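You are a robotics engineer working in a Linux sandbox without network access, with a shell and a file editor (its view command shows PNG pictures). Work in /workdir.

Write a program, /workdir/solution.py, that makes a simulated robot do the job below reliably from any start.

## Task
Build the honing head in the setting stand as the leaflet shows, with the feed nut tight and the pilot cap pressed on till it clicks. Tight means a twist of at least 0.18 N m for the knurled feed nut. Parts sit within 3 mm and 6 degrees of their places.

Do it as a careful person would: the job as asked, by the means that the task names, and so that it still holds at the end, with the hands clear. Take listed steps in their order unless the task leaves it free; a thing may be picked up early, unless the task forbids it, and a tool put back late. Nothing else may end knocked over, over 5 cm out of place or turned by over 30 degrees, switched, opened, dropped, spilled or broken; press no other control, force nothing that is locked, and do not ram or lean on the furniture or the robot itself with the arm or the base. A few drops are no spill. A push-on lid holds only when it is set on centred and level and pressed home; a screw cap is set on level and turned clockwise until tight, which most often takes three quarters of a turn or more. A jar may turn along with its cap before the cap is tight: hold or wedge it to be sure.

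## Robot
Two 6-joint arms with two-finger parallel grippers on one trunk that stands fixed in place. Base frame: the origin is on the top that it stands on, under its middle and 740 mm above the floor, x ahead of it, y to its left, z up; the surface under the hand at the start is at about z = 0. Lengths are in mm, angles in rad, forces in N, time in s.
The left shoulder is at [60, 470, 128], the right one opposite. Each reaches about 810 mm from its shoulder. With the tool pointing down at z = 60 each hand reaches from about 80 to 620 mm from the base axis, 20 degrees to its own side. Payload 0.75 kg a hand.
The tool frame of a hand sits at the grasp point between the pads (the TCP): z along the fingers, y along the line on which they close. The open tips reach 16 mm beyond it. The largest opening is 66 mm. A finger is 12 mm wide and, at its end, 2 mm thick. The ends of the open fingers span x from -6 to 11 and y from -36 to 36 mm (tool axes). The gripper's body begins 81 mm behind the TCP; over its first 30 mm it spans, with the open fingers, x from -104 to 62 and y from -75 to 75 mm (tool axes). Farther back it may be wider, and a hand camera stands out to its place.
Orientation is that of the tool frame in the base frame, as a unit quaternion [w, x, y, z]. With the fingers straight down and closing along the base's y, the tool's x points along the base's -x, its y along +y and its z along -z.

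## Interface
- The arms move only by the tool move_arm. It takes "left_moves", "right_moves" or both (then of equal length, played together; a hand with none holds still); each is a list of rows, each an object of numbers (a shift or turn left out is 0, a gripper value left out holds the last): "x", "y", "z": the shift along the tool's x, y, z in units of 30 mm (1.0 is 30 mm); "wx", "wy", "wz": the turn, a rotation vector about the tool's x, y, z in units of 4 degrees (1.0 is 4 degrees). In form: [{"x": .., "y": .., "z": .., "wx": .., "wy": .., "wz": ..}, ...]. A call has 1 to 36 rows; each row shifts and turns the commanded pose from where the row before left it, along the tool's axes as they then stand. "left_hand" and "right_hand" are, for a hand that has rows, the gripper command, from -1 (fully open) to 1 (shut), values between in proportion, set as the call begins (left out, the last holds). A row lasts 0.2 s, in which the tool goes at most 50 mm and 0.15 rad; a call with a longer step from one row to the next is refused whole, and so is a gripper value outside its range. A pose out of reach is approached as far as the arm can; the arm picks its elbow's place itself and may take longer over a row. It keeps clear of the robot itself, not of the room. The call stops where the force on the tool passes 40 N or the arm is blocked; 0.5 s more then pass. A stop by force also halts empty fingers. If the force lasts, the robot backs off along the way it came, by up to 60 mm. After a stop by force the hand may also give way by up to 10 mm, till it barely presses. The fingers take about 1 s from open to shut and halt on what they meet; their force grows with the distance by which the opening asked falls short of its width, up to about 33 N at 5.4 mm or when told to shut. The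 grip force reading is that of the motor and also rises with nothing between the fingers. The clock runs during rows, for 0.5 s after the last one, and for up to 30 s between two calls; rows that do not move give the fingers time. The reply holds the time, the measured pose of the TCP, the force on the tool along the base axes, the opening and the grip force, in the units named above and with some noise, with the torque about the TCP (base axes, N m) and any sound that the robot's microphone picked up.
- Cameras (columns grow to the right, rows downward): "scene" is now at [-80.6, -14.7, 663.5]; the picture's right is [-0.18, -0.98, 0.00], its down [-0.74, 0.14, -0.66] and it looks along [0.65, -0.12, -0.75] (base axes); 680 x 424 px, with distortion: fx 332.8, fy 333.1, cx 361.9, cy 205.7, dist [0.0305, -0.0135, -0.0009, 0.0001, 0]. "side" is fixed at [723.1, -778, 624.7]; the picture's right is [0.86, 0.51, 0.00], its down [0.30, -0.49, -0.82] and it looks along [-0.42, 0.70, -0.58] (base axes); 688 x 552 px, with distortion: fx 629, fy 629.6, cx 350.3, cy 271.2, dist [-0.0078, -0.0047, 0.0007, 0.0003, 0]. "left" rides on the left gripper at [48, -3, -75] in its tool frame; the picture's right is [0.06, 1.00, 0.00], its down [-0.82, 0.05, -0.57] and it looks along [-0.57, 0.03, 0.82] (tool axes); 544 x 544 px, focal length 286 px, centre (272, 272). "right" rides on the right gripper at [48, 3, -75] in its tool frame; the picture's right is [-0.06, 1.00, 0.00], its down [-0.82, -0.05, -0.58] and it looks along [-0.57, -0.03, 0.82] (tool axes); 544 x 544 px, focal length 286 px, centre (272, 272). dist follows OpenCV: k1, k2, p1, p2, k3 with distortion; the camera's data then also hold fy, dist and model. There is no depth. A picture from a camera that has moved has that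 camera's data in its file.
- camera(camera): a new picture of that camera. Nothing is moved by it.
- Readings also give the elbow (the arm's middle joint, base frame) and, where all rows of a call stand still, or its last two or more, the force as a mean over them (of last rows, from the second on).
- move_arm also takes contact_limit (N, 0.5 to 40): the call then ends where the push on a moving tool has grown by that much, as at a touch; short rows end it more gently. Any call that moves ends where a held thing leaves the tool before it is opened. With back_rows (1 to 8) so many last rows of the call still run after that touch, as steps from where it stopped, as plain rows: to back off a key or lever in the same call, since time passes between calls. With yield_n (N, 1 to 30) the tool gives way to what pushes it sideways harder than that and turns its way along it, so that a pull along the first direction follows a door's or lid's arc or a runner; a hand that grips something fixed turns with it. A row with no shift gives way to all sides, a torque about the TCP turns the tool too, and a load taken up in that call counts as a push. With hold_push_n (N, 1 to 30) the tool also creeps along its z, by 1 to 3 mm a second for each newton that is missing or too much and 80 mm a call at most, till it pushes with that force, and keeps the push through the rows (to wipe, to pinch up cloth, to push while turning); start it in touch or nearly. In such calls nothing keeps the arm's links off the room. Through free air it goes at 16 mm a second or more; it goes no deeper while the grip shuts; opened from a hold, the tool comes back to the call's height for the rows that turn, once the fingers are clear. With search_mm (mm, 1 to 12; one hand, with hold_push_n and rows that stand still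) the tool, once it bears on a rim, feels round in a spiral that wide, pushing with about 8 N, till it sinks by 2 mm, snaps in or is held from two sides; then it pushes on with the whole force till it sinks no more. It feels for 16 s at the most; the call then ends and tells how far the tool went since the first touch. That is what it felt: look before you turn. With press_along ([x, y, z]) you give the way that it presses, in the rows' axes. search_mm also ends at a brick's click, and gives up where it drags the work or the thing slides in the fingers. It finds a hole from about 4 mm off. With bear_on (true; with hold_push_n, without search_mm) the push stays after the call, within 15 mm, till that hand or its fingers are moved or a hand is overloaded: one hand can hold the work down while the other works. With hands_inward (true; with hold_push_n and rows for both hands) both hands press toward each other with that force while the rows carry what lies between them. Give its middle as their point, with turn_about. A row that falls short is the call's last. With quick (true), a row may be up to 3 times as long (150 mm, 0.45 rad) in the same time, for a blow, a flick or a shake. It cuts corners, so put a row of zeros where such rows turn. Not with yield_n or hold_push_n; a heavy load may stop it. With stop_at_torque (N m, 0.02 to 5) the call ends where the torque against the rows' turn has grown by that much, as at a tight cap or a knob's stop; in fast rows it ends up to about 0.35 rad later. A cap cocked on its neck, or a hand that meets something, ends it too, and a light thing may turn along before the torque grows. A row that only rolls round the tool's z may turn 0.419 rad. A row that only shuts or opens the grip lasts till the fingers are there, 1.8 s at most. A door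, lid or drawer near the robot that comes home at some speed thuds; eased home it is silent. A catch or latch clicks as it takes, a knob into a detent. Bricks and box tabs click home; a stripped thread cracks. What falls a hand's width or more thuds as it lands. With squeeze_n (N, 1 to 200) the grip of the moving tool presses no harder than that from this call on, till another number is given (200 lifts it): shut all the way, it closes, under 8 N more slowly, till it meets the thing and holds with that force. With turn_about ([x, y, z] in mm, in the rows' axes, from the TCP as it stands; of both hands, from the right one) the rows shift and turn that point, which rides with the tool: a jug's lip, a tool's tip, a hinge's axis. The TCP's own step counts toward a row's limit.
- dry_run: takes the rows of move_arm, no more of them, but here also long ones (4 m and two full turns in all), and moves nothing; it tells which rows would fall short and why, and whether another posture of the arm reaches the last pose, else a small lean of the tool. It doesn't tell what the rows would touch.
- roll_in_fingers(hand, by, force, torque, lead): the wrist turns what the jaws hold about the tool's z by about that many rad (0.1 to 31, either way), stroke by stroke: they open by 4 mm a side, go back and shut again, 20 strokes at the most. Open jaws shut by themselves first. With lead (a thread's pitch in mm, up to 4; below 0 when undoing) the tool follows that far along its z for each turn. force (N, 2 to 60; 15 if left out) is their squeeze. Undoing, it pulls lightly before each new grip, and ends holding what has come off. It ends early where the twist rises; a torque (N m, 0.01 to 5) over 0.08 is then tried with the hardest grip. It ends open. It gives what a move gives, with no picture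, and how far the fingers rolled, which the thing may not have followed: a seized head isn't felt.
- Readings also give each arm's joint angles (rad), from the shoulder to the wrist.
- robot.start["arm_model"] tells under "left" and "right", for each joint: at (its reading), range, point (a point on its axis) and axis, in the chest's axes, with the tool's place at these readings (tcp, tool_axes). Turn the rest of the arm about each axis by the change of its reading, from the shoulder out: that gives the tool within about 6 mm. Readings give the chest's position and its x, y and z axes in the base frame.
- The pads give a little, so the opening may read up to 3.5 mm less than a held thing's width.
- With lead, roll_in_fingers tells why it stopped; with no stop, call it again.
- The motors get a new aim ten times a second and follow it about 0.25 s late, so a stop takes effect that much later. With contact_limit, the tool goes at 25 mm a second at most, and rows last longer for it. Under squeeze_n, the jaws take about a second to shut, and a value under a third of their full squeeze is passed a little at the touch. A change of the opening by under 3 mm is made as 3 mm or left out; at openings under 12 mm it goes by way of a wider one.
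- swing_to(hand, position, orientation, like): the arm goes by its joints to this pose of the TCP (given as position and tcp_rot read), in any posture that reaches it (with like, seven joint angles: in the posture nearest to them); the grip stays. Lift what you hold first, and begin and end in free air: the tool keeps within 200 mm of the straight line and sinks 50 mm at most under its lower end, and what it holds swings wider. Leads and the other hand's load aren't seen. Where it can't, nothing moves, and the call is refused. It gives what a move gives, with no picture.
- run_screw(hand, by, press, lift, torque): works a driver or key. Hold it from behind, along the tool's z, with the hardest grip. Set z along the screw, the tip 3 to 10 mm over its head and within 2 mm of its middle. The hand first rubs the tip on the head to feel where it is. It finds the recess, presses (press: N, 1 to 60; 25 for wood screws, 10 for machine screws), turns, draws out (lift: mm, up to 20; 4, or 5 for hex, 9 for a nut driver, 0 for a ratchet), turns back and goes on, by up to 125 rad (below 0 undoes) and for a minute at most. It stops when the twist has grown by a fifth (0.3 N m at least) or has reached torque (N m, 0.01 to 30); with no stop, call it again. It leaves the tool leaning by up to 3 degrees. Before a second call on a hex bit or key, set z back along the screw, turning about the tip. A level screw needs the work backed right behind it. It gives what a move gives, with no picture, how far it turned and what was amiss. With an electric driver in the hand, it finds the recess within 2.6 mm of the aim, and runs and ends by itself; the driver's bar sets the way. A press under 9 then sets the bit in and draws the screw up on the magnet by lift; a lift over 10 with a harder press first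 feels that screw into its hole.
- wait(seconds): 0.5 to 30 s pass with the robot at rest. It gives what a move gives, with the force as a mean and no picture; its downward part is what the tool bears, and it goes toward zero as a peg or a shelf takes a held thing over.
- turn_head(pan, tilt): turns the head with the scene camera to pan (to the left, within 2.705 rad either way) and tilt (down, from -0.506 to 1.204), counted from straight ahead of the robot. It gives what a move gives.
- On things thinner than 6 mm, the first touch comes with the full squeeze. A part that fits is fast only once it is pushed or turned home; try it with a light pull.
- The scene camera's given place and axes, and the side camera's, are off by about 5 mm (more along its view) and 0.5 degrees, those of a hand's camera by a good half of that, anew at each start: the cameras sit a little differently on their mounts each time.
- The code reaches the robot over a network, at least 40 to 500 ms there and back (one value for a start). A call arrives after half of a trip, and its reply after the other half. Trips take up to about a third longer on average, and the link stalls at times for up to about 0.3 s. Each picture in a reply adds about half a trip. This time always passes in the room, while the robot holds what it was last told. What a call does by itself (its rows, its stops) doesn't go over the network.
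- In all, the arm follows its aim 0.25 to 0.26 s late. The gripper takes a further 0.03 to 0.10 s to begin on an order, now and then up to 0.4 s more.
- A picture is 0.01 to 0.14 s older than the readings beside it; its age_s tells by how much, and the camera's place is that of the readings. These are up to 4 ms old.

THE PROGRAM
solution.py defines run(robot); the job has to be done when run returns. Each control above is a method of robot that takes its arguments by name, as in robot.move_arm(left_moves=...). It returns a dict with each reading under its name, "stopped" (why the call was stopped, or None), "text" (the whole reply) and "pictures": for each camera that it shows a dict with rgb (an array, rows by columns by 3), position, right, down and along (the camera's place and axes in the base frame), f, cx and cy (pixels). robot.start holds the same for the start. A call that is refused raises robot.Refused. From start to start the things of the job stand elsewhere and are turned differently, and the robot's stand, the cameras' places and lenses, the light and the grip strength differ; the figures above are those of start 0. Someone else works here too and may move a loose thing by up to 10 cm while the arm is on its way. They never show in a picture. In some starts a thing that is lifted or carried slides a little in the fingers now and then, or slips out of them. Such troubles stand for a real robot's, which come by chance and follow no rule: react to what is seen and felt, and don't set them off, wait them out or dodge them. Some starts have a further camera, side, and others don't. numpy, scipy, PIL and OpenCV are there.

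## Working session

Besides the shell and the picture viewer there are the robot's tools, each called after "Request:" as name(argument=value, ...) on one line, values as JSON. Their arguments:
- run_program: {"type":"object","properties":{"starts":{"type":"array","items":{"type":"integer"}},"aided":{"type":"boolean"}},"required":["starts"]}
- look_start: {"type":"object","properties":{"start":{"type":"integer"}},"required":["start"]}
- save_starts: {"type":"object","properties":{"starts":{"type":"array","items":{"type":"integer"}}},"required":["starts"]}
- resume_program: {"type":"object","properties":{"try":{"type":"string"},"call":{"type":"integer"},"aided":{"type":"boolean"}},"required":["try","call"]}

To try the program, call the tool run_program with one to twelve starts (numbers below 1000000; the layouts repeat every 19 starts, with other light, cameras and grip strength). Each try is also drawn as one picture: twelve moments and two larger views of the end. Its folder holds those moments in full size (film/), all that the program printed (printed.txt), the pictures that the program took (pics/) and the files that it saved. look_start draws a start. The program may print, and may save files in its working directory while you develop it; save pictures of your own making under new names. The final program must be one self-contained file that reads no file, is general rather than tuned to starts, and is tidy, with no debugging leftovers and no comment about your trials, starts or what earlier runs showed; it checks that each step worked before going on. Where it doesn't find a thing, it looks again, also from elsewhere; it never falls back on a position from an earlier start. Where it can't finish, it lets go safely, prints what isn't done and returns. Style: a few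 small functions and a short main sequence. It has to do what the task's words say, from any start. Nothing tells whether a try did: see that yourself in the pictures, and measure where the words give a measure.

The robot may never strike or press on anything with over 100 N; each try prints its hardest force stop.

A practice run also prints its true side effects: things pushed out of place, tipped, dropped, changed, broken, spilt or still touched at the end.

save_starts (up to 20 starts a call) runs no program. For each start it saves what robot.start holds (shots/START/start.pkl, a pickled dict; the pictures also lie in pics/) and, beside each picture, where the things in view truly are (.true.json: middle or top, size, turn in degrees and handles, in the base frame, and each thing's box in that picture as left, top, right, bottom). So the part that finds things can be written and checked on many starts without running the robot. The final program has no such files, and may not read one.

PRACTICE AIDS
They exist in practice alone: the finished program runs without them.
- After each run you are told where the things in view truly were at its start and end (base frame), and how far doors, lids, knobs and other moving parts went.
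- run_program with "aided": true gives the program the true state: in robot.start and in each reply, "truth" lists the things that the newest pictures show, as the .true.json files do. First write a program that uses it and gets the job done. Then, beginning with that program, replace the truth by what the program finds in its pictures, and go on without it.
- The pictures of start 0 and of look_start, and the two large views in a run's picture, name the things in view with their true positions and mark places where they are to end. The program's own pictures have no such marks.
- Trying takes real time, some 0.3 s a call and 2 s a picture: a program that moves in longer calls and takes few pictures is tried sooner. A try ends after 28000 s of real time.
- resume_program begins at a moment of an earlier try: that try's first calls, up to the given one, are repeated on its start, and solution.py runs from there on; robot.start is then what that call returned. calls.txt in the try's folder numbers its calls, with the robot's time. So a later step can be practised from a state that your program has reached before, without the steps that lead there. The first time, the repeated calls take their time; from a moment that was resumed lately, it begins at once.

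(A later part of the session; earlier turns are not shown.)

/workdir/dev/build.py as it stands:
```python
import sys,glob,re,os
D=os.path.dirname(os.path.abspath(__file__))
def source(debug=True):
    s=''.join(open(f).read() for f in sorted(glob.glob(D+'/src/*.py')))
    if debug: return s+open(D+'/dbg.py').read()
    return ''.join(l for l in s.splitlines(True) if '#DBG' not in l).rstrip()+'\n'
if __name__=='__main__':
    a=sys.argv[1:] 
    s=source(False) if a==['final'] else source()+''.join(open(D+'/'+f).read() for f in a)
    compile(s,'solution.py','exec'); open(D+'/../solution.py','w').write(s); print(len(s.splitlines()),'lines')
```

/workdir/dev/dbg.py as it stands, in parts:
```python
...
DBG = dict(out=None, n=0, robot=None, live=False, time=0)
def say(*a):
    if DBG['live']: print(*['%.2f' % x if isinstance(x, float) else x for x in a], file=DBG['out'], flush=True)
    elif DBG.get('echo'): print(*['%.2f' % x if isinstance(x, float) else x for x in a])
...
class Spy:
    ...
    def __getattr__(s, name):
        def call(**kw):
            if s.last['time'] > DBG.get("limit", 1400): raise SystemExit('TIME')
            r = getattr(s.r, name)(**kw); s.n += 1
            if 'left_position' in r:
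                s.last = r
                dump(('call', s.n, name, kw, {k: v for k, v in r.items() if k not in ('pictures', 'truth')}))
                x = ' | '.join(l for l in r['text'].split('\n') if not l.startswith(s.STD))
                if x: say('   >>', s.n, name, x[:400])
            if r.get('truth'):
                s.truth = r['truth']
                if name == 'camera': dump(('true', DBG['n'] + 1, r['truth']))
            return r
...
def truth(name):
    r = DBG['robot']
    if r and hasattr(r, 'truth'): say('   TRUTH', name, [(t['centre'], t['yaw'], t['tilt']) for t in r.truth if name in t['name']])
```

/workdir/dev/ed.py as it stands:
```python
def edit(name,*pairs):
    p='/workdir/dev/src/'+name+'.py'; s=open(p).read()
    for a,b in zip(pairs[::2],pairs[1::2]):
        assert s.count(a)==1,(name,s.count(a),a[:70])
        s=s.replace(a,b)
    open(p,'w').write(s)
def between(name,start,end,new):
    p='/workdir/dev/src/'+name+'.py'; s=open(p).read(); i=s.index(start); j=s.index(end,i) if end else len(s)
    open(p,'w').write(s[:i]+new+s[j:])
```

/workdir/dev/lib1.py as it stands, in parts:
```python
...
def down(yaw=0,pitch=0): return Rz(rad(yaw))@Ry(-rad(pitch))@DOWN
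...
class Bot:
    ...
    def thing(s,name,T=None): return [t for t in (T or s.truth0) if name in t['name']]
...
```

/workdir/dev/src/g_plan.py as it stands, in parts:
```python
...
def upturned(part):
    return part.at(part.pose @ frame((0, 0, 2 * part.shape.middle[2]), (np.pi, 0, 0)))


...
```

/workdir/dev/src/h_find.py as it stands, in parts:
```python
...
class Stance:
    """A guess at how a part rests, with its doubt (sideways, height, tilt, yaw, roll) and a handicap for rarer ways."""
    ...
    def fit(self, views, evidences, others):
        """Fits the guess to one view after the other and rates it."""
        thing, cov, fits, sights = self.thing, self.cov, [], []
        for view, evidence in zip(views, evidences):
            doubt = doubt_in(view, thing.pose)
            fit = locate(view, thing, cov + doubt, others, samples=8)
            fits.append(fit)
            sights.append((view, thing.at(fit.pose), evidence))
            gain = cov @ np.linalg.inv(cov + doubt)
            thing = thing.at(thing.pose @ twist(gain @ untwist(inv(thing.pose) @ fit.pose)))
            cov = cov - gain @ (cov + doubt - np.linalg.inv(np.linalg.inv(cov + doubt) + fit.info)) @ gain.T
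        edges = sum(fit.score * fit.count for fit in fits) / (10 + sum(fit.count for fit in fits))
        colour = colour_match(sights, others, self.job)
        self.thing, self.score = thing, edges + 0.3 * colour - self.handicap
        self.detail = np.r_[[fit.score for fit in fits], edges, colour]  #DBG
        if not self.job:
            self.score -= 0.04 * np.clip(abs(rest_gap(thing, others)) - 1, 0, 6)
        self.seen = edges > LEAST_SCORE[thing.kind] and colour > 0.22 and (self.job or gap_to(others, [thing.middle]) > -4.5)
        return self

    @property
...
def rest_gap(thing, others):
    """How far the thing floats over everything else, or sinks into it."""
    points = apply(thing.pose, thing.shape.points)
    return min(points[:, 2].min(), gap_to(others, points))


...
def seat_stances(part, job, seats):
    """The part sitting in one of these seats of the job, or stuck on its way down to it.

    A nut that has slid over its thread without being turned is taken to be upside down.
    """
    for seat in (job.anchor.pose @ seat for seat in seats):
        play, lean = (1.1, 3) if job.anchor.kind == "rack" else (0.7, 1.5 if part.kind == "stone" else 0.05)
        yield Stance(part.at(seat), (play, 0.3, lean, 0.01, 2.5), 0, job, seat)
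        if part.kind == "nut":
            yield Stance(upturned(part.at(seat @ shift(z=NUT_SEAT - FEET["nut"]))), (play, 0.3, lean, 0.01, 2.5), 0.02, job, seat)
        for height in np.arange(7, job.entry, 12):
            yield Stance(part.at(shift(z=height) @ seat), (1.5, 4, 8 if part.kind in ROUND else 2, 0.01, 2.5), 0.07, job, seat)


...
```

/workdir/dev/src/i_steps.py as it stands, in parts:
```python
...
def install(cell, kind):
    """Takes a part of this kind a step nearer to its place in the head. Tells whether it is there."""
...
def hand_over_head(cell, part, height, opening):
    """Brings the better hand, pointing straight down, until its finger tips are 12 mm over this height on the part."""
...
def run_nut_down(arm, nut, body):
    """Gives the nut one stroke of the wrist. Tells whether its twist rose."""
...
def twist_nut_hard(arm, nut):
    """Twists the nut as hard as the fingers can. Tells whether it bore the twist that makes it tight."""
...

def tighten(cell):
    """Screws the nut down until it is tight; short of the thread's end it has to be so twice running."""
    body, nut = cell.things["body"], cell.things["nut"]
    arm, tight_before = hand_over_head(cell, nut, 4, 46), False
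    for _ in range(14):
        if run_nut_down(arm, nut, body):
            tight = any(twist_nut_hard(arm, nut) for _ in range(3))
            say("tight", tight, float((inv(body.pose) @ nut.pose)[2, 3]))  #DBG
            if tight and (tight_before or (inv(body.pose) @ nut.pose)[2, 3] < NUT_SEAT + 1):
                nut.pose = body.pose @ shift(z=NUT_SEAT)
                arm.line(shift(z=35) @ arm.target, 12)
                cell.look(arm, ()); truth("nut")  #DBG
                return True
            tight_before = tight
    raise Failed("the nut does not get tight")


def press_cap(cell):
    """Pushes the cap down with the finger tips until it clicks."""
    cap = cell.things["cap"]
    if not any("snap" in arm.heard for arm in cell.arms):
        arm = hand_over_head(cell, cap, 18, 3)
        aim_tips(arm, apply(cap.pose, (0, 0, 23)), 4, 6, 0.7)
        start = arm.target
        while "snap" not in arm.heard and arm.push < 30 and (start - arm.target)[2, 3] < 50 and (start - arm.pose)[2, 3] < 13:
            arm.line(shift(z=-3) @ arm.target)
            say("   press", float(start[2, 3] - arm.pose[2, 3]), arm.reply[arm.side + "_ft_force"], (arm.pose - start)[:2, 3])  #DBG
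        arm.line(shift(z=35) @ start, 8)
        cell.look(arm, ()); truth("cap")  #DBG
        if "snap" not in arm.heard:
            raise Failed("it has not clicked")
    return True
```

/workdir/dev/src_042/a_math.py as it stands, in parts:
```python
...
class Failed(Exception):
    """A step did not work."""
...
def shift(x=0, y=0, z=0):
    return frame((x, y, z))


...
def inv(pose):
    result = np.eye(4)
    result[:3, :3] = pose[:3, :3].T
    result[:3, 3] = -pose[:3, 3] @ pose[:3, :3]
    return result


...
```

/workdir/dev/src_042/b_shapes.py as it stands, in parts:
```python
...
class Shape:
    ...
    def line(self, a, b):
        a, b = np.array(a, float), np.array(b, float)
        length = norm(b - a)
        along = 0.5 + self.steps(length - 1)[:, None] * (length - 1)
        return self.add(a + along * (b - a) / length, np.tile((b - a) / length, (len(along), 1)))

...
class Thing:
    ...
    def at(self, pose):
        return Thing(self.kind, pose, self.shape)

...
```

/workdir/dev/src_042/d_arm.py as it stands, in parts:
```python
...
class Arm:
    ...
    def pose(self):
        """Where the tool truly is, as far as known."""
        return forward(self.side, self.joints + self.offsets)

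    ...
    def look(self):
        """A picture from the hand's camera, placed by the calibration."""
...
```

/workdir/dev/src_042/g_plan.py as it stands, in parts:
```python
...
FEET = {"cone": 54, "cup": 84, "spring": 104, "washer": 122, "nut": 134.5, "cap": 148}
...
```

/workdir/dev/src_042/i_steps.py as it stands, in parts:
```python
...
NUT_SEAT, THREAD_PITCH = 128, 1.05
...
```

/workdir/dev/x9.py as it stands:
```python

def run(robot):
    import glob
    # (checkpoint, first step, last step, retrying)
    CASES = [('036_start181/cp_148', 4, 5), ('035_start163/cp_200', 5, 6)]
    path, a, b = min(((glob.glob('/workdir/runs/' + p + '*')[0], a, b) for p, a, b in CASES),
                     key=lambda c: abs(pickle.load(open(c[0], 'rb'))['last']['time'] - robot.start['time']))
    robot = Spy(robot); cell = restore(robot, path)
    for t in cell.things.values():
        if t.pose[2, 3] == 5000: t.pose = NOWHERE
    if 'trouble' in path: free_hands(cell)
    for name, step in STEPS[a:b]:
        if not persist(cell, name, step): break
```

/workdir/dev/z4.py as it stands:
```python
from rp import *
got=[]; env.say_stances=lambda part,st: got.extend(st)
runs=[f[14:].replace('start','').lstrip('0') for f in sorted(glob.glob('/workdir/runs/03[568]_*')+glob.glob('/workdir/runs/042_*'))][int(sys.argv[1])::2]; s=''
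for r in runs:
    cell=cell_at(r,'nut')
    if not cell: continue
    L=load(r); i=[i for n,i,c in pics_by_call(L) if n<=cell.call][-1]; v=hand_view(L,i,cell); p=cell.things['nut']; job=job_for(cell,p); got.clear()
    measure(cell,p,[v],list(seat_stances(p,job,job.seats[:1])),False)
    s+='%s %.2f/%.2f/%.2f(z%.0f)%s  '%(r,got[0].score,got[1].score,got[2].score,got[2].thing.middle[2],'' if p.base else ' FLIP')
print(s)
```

```bash
cd /workdir/dev; python3 - <<'E'
from ed import *
edit('h_find','''    """The part sitting in one of these seats of the job, or stuck on its way down to it.

    A nut that has slid over its thread without being turned is taken to be upside down.
    """
''','''    """The part sitting in one of these seats of the job, stuck on its way down to it or, the nut, slid beyond it."""
    beyond = [NUT_SEAT - FEET["nut"]] * (part.kind == "nut")
''')
edit('h_find','''        if part.kind == "nut":
            yield Stance(upturned(part.at(seat @ shift(z=NUT_SEAT - FEET["nut"]))), (play, 0.3, lean, 0.01, 2.5), 0.02, job, seat)
        for height in np.arange(7, job.entry, 12):
''','''        for height in [*np.arange(7, job.entry, 12), *beyond]:
''')
edit('h_find','''        """Fits the guess to one view after the other and rates it."""
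''','''        """Fits the guess to one view after the other and rates it. A nut that has slid over its thread is upside down."""
''')
edit('h_find','''        if not self.job:
            self.score -= 0.04 * np.clip(abs(rest_gap(thing, others)) - 1, 0, 6)
''','''        if not self.job:
            self.score -= 0.04 * np.clip(abs(rest_gap(thing, others)) - 1, 0, 6)
        elif thing.kind == "nut" and thing.pose[2, 3] < self.seat[2, 3] - 3.5:
            self.thing = upturned(thing)
''')
between('i_steps','def tighten(cell):','def press_cap(cell):','''def tighten(cell):
    """Screws the nut down until it is tight; short of the thread's end it has to be so twice running.

    A nut that never resists has not caught its thread and is set in anew.
    """
    body, nut = cell.things["body"], cell.things["nut"]
    if not nut.base and not install(cell, "nut"):
        return False
    arm, trials = hand_over_head(cell, nut, 4, 46), []
    for _ in range(14):
        if run_nut_down(arm, nut, body):
            trials.append(any(twist_nut_hard(arm, nut) for _ in range(3)))
            say("tight", trials[-1], float((inv(body.pose) @ nut.pose)[2, 3]))  #DBG
            if trials[-2:] == [True, True] or trials[-1] and (inv(body.pose) @ nut.pose)[2, 3] < NUT_SEAT + 1:
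                nut.pose = body.pose @ shift(z=NUT_SEAT)
                arm.line(shift(z=35) @ arm.target, 12)
                cell.look(arm, ()); truth("nut")  #DBG
                return True
    if not trials:
        nut.base = None
    raise Failed("the nut does not get tight")


''')
E
sed -i 's/trials/twists/g' src/i_steps.py
sed -i 's/"limit", 1400/"limit", 2200/' dbg.py
sed -i "s|CASES = .*|CASES = [('042_start109/cp_429', 10, 14), ('042_start109/cp_469', 11, 14)]|" x9.py; python3 build.py x9.py; sed -i "s/s+='%s %.2f.*/s+='%s %.2f\/%.2f(z%.0f)%s  '%(r,got[0].score,got[-1].score,got[-1].thing.middle[2],'' if p.base else ' OFF%.0f'%p.pose[2,2])/" z4.py; export OMP_NUM_THREADS=1; python3 z4.py 0 & python3 z4.py 1; wait
```

```text
2087 lines
35_156 0.90/0.89(z156)  35_162 0.80/0.74(z157)  35_164 0.87/0.84(z157)  35_166 0.83/0.79(z157)  35_168 0.82/0.76(z157)  35_171 0.84/0.83(z157)  36_172 0.85/0.82(z157)  36_174 0.84/0.80(z157) OFF1  36_176 0.85/0.81(z157)  36_179 1.01/0.92(z157)  36_181 0.83/0.81(z157)  36_185 0.98/0.94(z157)  38_139 0.86/0.81(z158)  38_141 1.05/0.98(z157)  38_143 0.88/0.85(z157)  38_145 0.86/0.81(z157)  38_184 0.82/0.82(z158)  38_187 0.89/0.84(z156)  42_100 0.85/0.81(z157)  42_102 0.87/0.84(z158)  42_104 0.87/0.84(z157)  42_106 0.89/0.85(z157)  42_108 0.86/0.82(z155)  42_110 0.86/0.81(z157)  
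35_160 1.12/1.05(z157)  35_163 0.86/0.82(z157)  35_165 0.77/0.79(z157)  35_167 0.84/0.79(z157)  35_170 0.83/0.79(z157)  35_178 0.87/0.83(z158)  36_173 0.95/0.92(z156)  36_175 0.90/0.87(z156)  36_177 0.83/0.79(z157)  36_180 0.86/0.84(z157)  36_182 0.84/0.82(z157)  36_188 0.84/0.82(z156)  38_140 1.09/1.02(z156)  38_142 0.83/0.79(z157)  38_144 0.92/0.89(z156)  38_183 0.85/0.85(z155)  38_186 0.85/0.82(z156)  38_189 0.92/0.87(z156)  42_101 0.82/0.77(z157)  42_103 0.86/0.78(z157) OFF1  42_105 0.80/0.79(z158)  42_107 0.89/0.85(z156)  42_109 0.64/0.79(z151) OFF-1  42_111 0.79/0.78(z157)  
```

Request:
resume_program(try="042_start109", call=429, aided=true)

```text
start 109: the program ran to its end; ended at 1085 s after 267 calls; force stops 0; side effects: none; picture: runs/043_start109/film.png
truly, at the start (base frame, mm): head body middle [462.0, 124.0, 21.0], turned -93.0 degrees; honing stone middle [190.0, 265.0, 37.0], turned -180.0 degrees; honing stone middle [190.0, 215.0, 37.0], turned -180.0 degrees; honing stone middle [190.0, 165.0, 37.0], turned -180.0 degrees; honing stone middle [190.0, 115.0, 37.0], turned -180.0 degrees; expander cone middle [232.0, -229.0, 25.0], turned -3.0 degrees; retaining cup middle [300.0, -61.0, 8.0], turned -128.0 degrees; feed spring middle [209.0, -306.0, 9.0], turned -88.0 degrees; thrust washer middle [304.0, -255.0, 9.0], turned -85.0 degrees; knurled feed nut middle [368.0, -159.0, 7.0], turned -86.0 degrees; pilot cap middle [104.0, -309.0, 9.0], turned -147.0 degrees; leaflet middle [547.0, -129.0, 133.0], turned -88.0 degrees
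truly, at the end (base frame, mm): head body middle [220.0, -50.0, 94.0], turned 177.0 degrees; honing stone middle [219.0, -67.0, 79.0], turned -93.0 degrees; honing stone middle [238.0, -51.0, 79.0], turned -3.0 degrees; honing stone middle [221.0, -32.0, 79.0], turned 87.0 degrees; honing stone middle [203.0, -49.0, 79.0], turned 177.0 degrees; expander cone middle [220.0, -50.0, 95.0], turned -174.0 degrees; retaining cup middle [220.0, -51.0, 108.0], turned -69.0 degrees; feed spring middle [220.0, -50.0, 129.0], turned -55.0 degrees; thrust washer middle [220.0, -50.0, 141.0], turned -100.0 degrees; knurled feed nut middle [220.0, -50.0, 151.0], turned 38.0 degrees; pilot cap middle [220.0, -50.0, 172.0], turned -117.0 degrees; leaflet middle [547.0, -129.0, 133.0], turned -88.0 degrees
```

```bash
cd /workdir/dev; grep -v "   fit\|glide\|travel\|sight\|hindrance\|grip\|   roll\|   press\|lower\|confirm\|stance nut free\|stance cap" ../runs/043_start109/log.txt | sed 's/ cpu.*//; s/  */ /g' | cut -c1-130 | head -60
```

```text
spotted nut 1.60 [ 409.14 -184.07 7. ]
 TRUTH nut [([398.0, -184.0, 7.0], 161.0, 180)]
measured nut 0.73 [ 409.67 -179.67 7.01] [0. 0. 1.] None
 TRUTH nut [([398.0, -184.0, 7.0], 161.0, 180)]
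grasp nut right 1.33 [-0. -0. -1.] 32 to body
 TRUTH nut [([398.0, -184.0, 7.0], 161.0, 180)]
== nut picked | call 450 t 742.00
 TRUTH nut [([397.0, -184.0, 58.0], 162.0, 180)]
 TRUTH nut [([220.0, -50.0, 188.0], -167.0, 179)]
 stance nut seat 0.07 0.85 [0.68 0.64 0.94] [229.21 -48.7 150.24] [-0. -0.02 -1. ] 31
 stance nut seat 0.07 0.74 [0.56 0.53 0.93] [229.14 -49.17 153.42] [-0.02 0.01 -1. ] 31
 stance nut seat 0.00 0.68 [0.42 0.4 0.92] [228.77 -49.32 157.25] [0. 0. 1.] 31
measured nut 0.85 [229.21 -48.7 150.24] [-0. -0.02 -1. ] None
 TRUTH nut [([221.0, -50.0, 151.0], -167.0, 180)]
== again | call 464 t 757.20
 stance nut seat 0.07 0.80 [0.71 0.57 0.62 0.82] [229.54 -49.15 150.88] [-0.01 -0. -1. ] 91
 stance nut seat 0.07 0.76 [0.64 0.58 0.59 0.8 ] [229.37 -49. 152.66] [-0.01 0. -1. ] 91
 stance nut seat 0.00 0.72 [0.52 0.49 0.49 0.78] [228.78 -48.71 157.07] [0. 0. 1.] 91
measured nut 0.80 [229.54 -49.15 150.88] [-0.01 -0. -1. ] None
 TRUTH nut [([221.0, -50.0, 151.0], -167.0, 180)]
grasp nut left 6.03 [-0.81 -0.49 -0.33] 32 to robot
 TRUTH nut [([221.0, -50.0, 151.0], -167.0, 180)]
== nut picked | call 484 t 816.30
 TRUTH nut [([221.0, -49.0, 199.0], -167.0, 179)]
 TRUTH nut [([340.0, -103.0, 27.0], 29.0, 90)]
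== again | call 502 t 839.10
measured nut 0.61 [ 348.26 -103.34 16. ] [-0.48 0.88 -0. ] None
 TRUTH nut [([338.0, -107.0, 16.0], 29.0, 90)]
grasp nut right 3.41 [-0.27 0.5 -0.82] 32 to body
 TRUTH nut [([338.0, -107.0, 16.0], 29.0, 90)]
== nut picked | call 521 t 876.90
 TRUTH nut [([336.0, -107.0, 67.0], 28.0, 90)]
 SLIPPED [ 0.71 0.06 -1.12 -0.22 -4.79 0.03] 0.48 0.62
 TRUTH nut [([219.0, -50.0, 184.0], 69.0, 2)]
 stance nut seat 0.07 0.70 [0.53 0.5 0.92] [228.85 -48.5 157.67] [-0.03 -0.02 1. ] -134
 stance nut seat 0.07 0.69 [0.51 0.48 0.92] [228.05 -49.63 160.29] [ 0.01 -0. 1. ] -134
 stance nut seat 0.00 0.66 [0.41 0.38 0.92] [228.5 -49.18 157.38] [0. 0. 1.] -134
measured nut 0.70 [228.85 -48.5 157.67] [-0.03 -0.02 1. ] stand
 TRUTH nut [([220.0, -50.0, 158.0], 76.0, 0)]
== setting in the nut | call 539 t 897.70
 >> 605 move_arm stopped in row 6 (right hand): the torque grew by the amount asked; the commanded pose is now the measured one
 >> 612 move_arm stopped in row 7 (right hand): the torque grew by the amount asked; the commanded pose is now the measured one
tight True 128.47
 TRUTH nut [([220.0, -50.0, 151.0], 38.0, 0)]
== tightening the nut | call 617 t 1021.00
measured cap 0.82 [ 116.94 -310.1 9. ] [ 0. -0. 1.] None
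 TRUTH cap [([104.0, -309.0, 9.0], -147.0, 0)]
grasp cap right 1.83 [-0. 0. -1.] 18 to body
 TRUTH cap [([104.0, -309.0, 9.0], -147.0, 0)]
== cap picked | call 670 t 1057.00
 TRUTH cap [([105.0, -309.0, 61.0], -148.0, 0)]
 TRUTH cap [([220.0, -50.0, 188.0], -116.0, 0)]
measured cap 0.75 [228.85 -48.86 172.85] [0. 0. 1.] stand
 TRUTH cap [([220.0, -50.0, 173.0], -117.0, 0)]
== setting in the cap | call 685 t 1073.70
 >> 694 move_arm heard: snap
 TRUTH cap [([220.0, -50.0, 172.0], -117.0, 0)]
== pressing the cap on | call 696 t 1085.10
```

Request:
resume_program(try="042_start109", call=469, aided=true)

```text
start 109: the program ran to its end; ended at 1266 s after 329 calls; force stops 0; side effects: none; picture: runs/044_start109/film.png
truly, at the start (base frame, mm): head body middle [462.0, 124.0, 21.0], turned -93.0 degrees; honing stone middle [190.0, 265.0, 37.0], turned -180.0 degrees; honing stone middle [190.0, 215.0, 37.0], turned -180.0 degrees; honing stone middle [190.0, 165.0, 37.0], turned -180.0 degrees; honing stone middle [190.0, 115.0, 37.0], turned -180.0 degrees; expander cone middle [232.0, -229.0, 25.0], turned -3.0 degrees; retaining cup middle [300.0, -61.0, 8.0], turned -128.0 degrees; feed spring middle [209.0, -306.0, 9.0], turned -88.0 degrees; thrust washer middle [304.0, -255.0, 9.0], turned -85.0 degrees; knurled feed nut middle [368.0, -159.0, 7.0], turned -86.0 degrees; pilot cap middle [104.0, -309.0, 9.0], turned -147.0 degrees; leaflet middle [547.0, -129.0, 133.0], turned -88.0 degrees
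truly, at the end (base frame, mm): head body middle [220.0, -50.0, 94.0], turned 177.0 degrees; honing stone middle [219.0, -67.0, 79.0], turned -93.0 degrees; honing stone middle [221.0, -32.0, 79.0], turned 87.0 degrees; honing stone middle [203.0, -49.0, 79.0], turned 177.0 degrees; expander cone middle [220.0, -50.0, 95.0], turned 69.0 degrees; retaining cup middle [220.0, -51.0, 108.0], turned -70.0 degrees; feed spring middle [220.0, -51.0, 129.0], turned -157.0 degrees; thrust washer middle [220.0, -51.0, 141.0], turned 143.0 degrees; knurled feed nut middle [220.0, -50.0, 151.0], turned -92.0 degrees; pilot cap middle [220.0, -50.0, 172.0], turned -130.0 degrees; leaflet middle [547.0, -129.0, 133.0], turned -88.0 degrees
tightening the nut: the nut does not get tight
```

```bash
cd /workdir/dev; grep "^==\|^tight\|snap\|^grasp" ../runs/044_start109/log.txt | sed 's/ cpu.*//; s/  */ /g' | cut -c1-110; grep -l "TRUTH \(washer\|spring\|cap\|cone\) .*, 1[67][0-9])\|TRUTH \(washer\|spring\|cap\|cone\) .*, 180)" ../runs/0[234]*/log.txt
cp -r src src_045; python3 build.py
```

```text
== TROUBLE the nut does not get tight | call 574 t 942.80
== trouble | call 574 t 942.80
grasp nut left 6.16 [-0.64 -0.4 -0.65] 32 to robot
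== nut picked | call 592 t 1000.20
== again | call 609 t 1022.10
grasp nut right 4.89 [-0.02 0.58 -0.82] 32 to body
== nut picked | call 628 t 1057.80
tight True 128.28
== tightening the nut | call 717 t 1196.10
grasp cap right 1.82 [ 0. 0. -1.] 18 to body
== cap picked | call 769 t 1235.70
== setting in the cap | call 786 t 1253.00
 >> 796 move_arm heard: snap
== pressing the cap on | call 798 t 1265.80
2074 lines
```

```bash
cd /workdir/dev; ls; cat build.py
```

```text
bad_1.pkl
bad_2.pkl
build.py
c1.py
chk.py
cols.pkl
crop.py
d1.py
dbg.py
e1.py
e2.py
e3.py
e4.py
e5.py
e6.py
ed.py
env.py
exams.pkl
g1.py
g2.py
g3.py
g4.py
g5.py
g6.py
geo.py
h_body.pkl
h_cap.pkl
h_cone.pkl
h_cup.pkl
h_nut.pkl
h_spring.pkl
h_stone.pkl
h_washer.pkl
held.pkl
k1.py
k2.py
k3.py
k4.py
k5.py
keepout.pkl
kin.py
kin_7_0.pkl
kin_7_12.pkl
lg.sh
lib0.py
lib1.py
logs.py
o1.txt
o2.txt
pnp.py
q1.py
q10.py
q2.py
q3.py
q4.py
q5.py
q6.py
q7.py
q8.py
q9.py
rp.py
s1.py
s2.py
s3.py
s4.py
scenes.pkl
seg.sh
sheet.py
src
src_021
src_023
src_024
src_025
src_027
src_031
src_034
src_035
src_038
src_042
src_045
t1.py
t2.py
t3.py
t4.py
t5.py
t6.py
t7.py
truthcell.py
u1.py
u10.py
u11.py
u2.py
u3.py
u4.py
u5.py
u6.py
u7.py
u8.py
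u9.py
v1.py
v2.py
v3.py
v4.py
v5.py
v6.py
vis.py
w1.py
w2.py
w3.py
w4.py
x1.py
x10.py
x2.py
x3.py
x3a.py
x4a.py
x4b.py
x4c.py
x4d.py
x4e.py
x5.py
x6.py
x7.py
x8.py
x9.py
x_dry.py
y1.py
y2.py
y3.py
z1.py
z2.py
z3.py
z4.py
import sys,glob,re,os
D=os.path.dirname(os.path.abspath(__file__))
def source(debug=True):
    s=''.join(open(f).read() for f in sorted(glob.glob(D+'/src/*.py')))
    if debug: return s+open(D+'/dbg.py').read()
    return ''.join(l for l in s.splitlines(True) if '#DBG' not in l).rstrip()+'\n'
if __name__=='__main__':
    a=sys.argv[1:] 
    s=source(False) if a==['final'] else source()+''.join(open(D+'/'+f).read() for f in a)
    compile(s,'solution.py','exec'); open(D+'/../solution.py','w').write(s); print(len(s.splitlines()),'lines')
```

```bash
cd /workdir/dev; python3 build.py final; python3 chk.py; wc -l /workdir/solution.py; cat src/j_main.py
```

```text
1975 lines
[] 130
unused ['_', '__init__', 'run']
undefined set()
longest [(19, 'contrast'), (19, 'find_fixtures'), (19, 'tighten'), (20, 'fit'), (21, 'seeds'), (32, 'sight')]
1975 /workdir/solution.py


# ---------------------------------------------------------------- the job

def prepare(cell):
    """Finds everything on the table and calibrates the hands' cameras and the arms."""
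    for arm in cell.arms:
        arm.grip(FULL_OPENING)
        arm.swing(PARKED)
        arm.calibrate_camera()
    view = head_view(cell, *HEAD_TURNS[0] + RANDOM.normal(0, 0.1, 2) * cell.retrying)
    find_fixtures(cell, view)
    survey(cell, view)
    cell.calibration, cell.floor = Calibration(cell.arms, [cell.things[kind] for kind in FIXTURES]), 160
    left, right = cell.arms
    cell.calibrate(right, ["stand", "stand", "strip", "stand"])
    cell.calibrate(left, ["stand", "rack", "holder", "rack"])
    return cell.things["stand"].exact and cell.things["rack"].exact


def persist(cell, name, step):
    """Repeats the step until it has worked. Tells whether it has."""
    cell.retrying = False
    for _ in range(10):
        try:
            if cell.retrying:
                free_hands(cell)
            if step(cell):
                checkpoint(cell, name)  #DBG
                return True
            checkpoint(cell, "again")  #DBG
        except (Failed, cell.robot.Refused, np.linalg.LinAlgError, cv2.error) as trouble:
            print("%s: %s" % (name, trouble))
            cell.retrying = True
            stamp("TROUBLE", trouble); checkpoint(cell, "trouble")  #DBG
    return False


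def withdraw(cell):
    cell.park()
    return True


def setting(kind):
    return "setting in the " + kind, functools.partial(install, kind=kind)


STEPS = [("finding the things", prepare), setting("body"), *[setting("stone")] * 4, setting("cone"), setting("cup"),
         setting("spring"), setting("washer"), setting("nut"), ("tightening the nut", tighten), setting("cap"),
         ("pressing the cap on", press_cap)]


def run(robot):
    robot = Spy(robot)  #DBG
    cell = Cell(robot)
    undone = list(itertools.dropwhile(lambda step: persist(cell, *step), STEPS))
    if undone:
        persist(cell, "letting go", lambda cell: free_hands(cell) or True)
    persist(cell, "withdrawing", withdraw)
    print("not done: " + ", ".join(name for name, _ in undone) if undone else "done")
```

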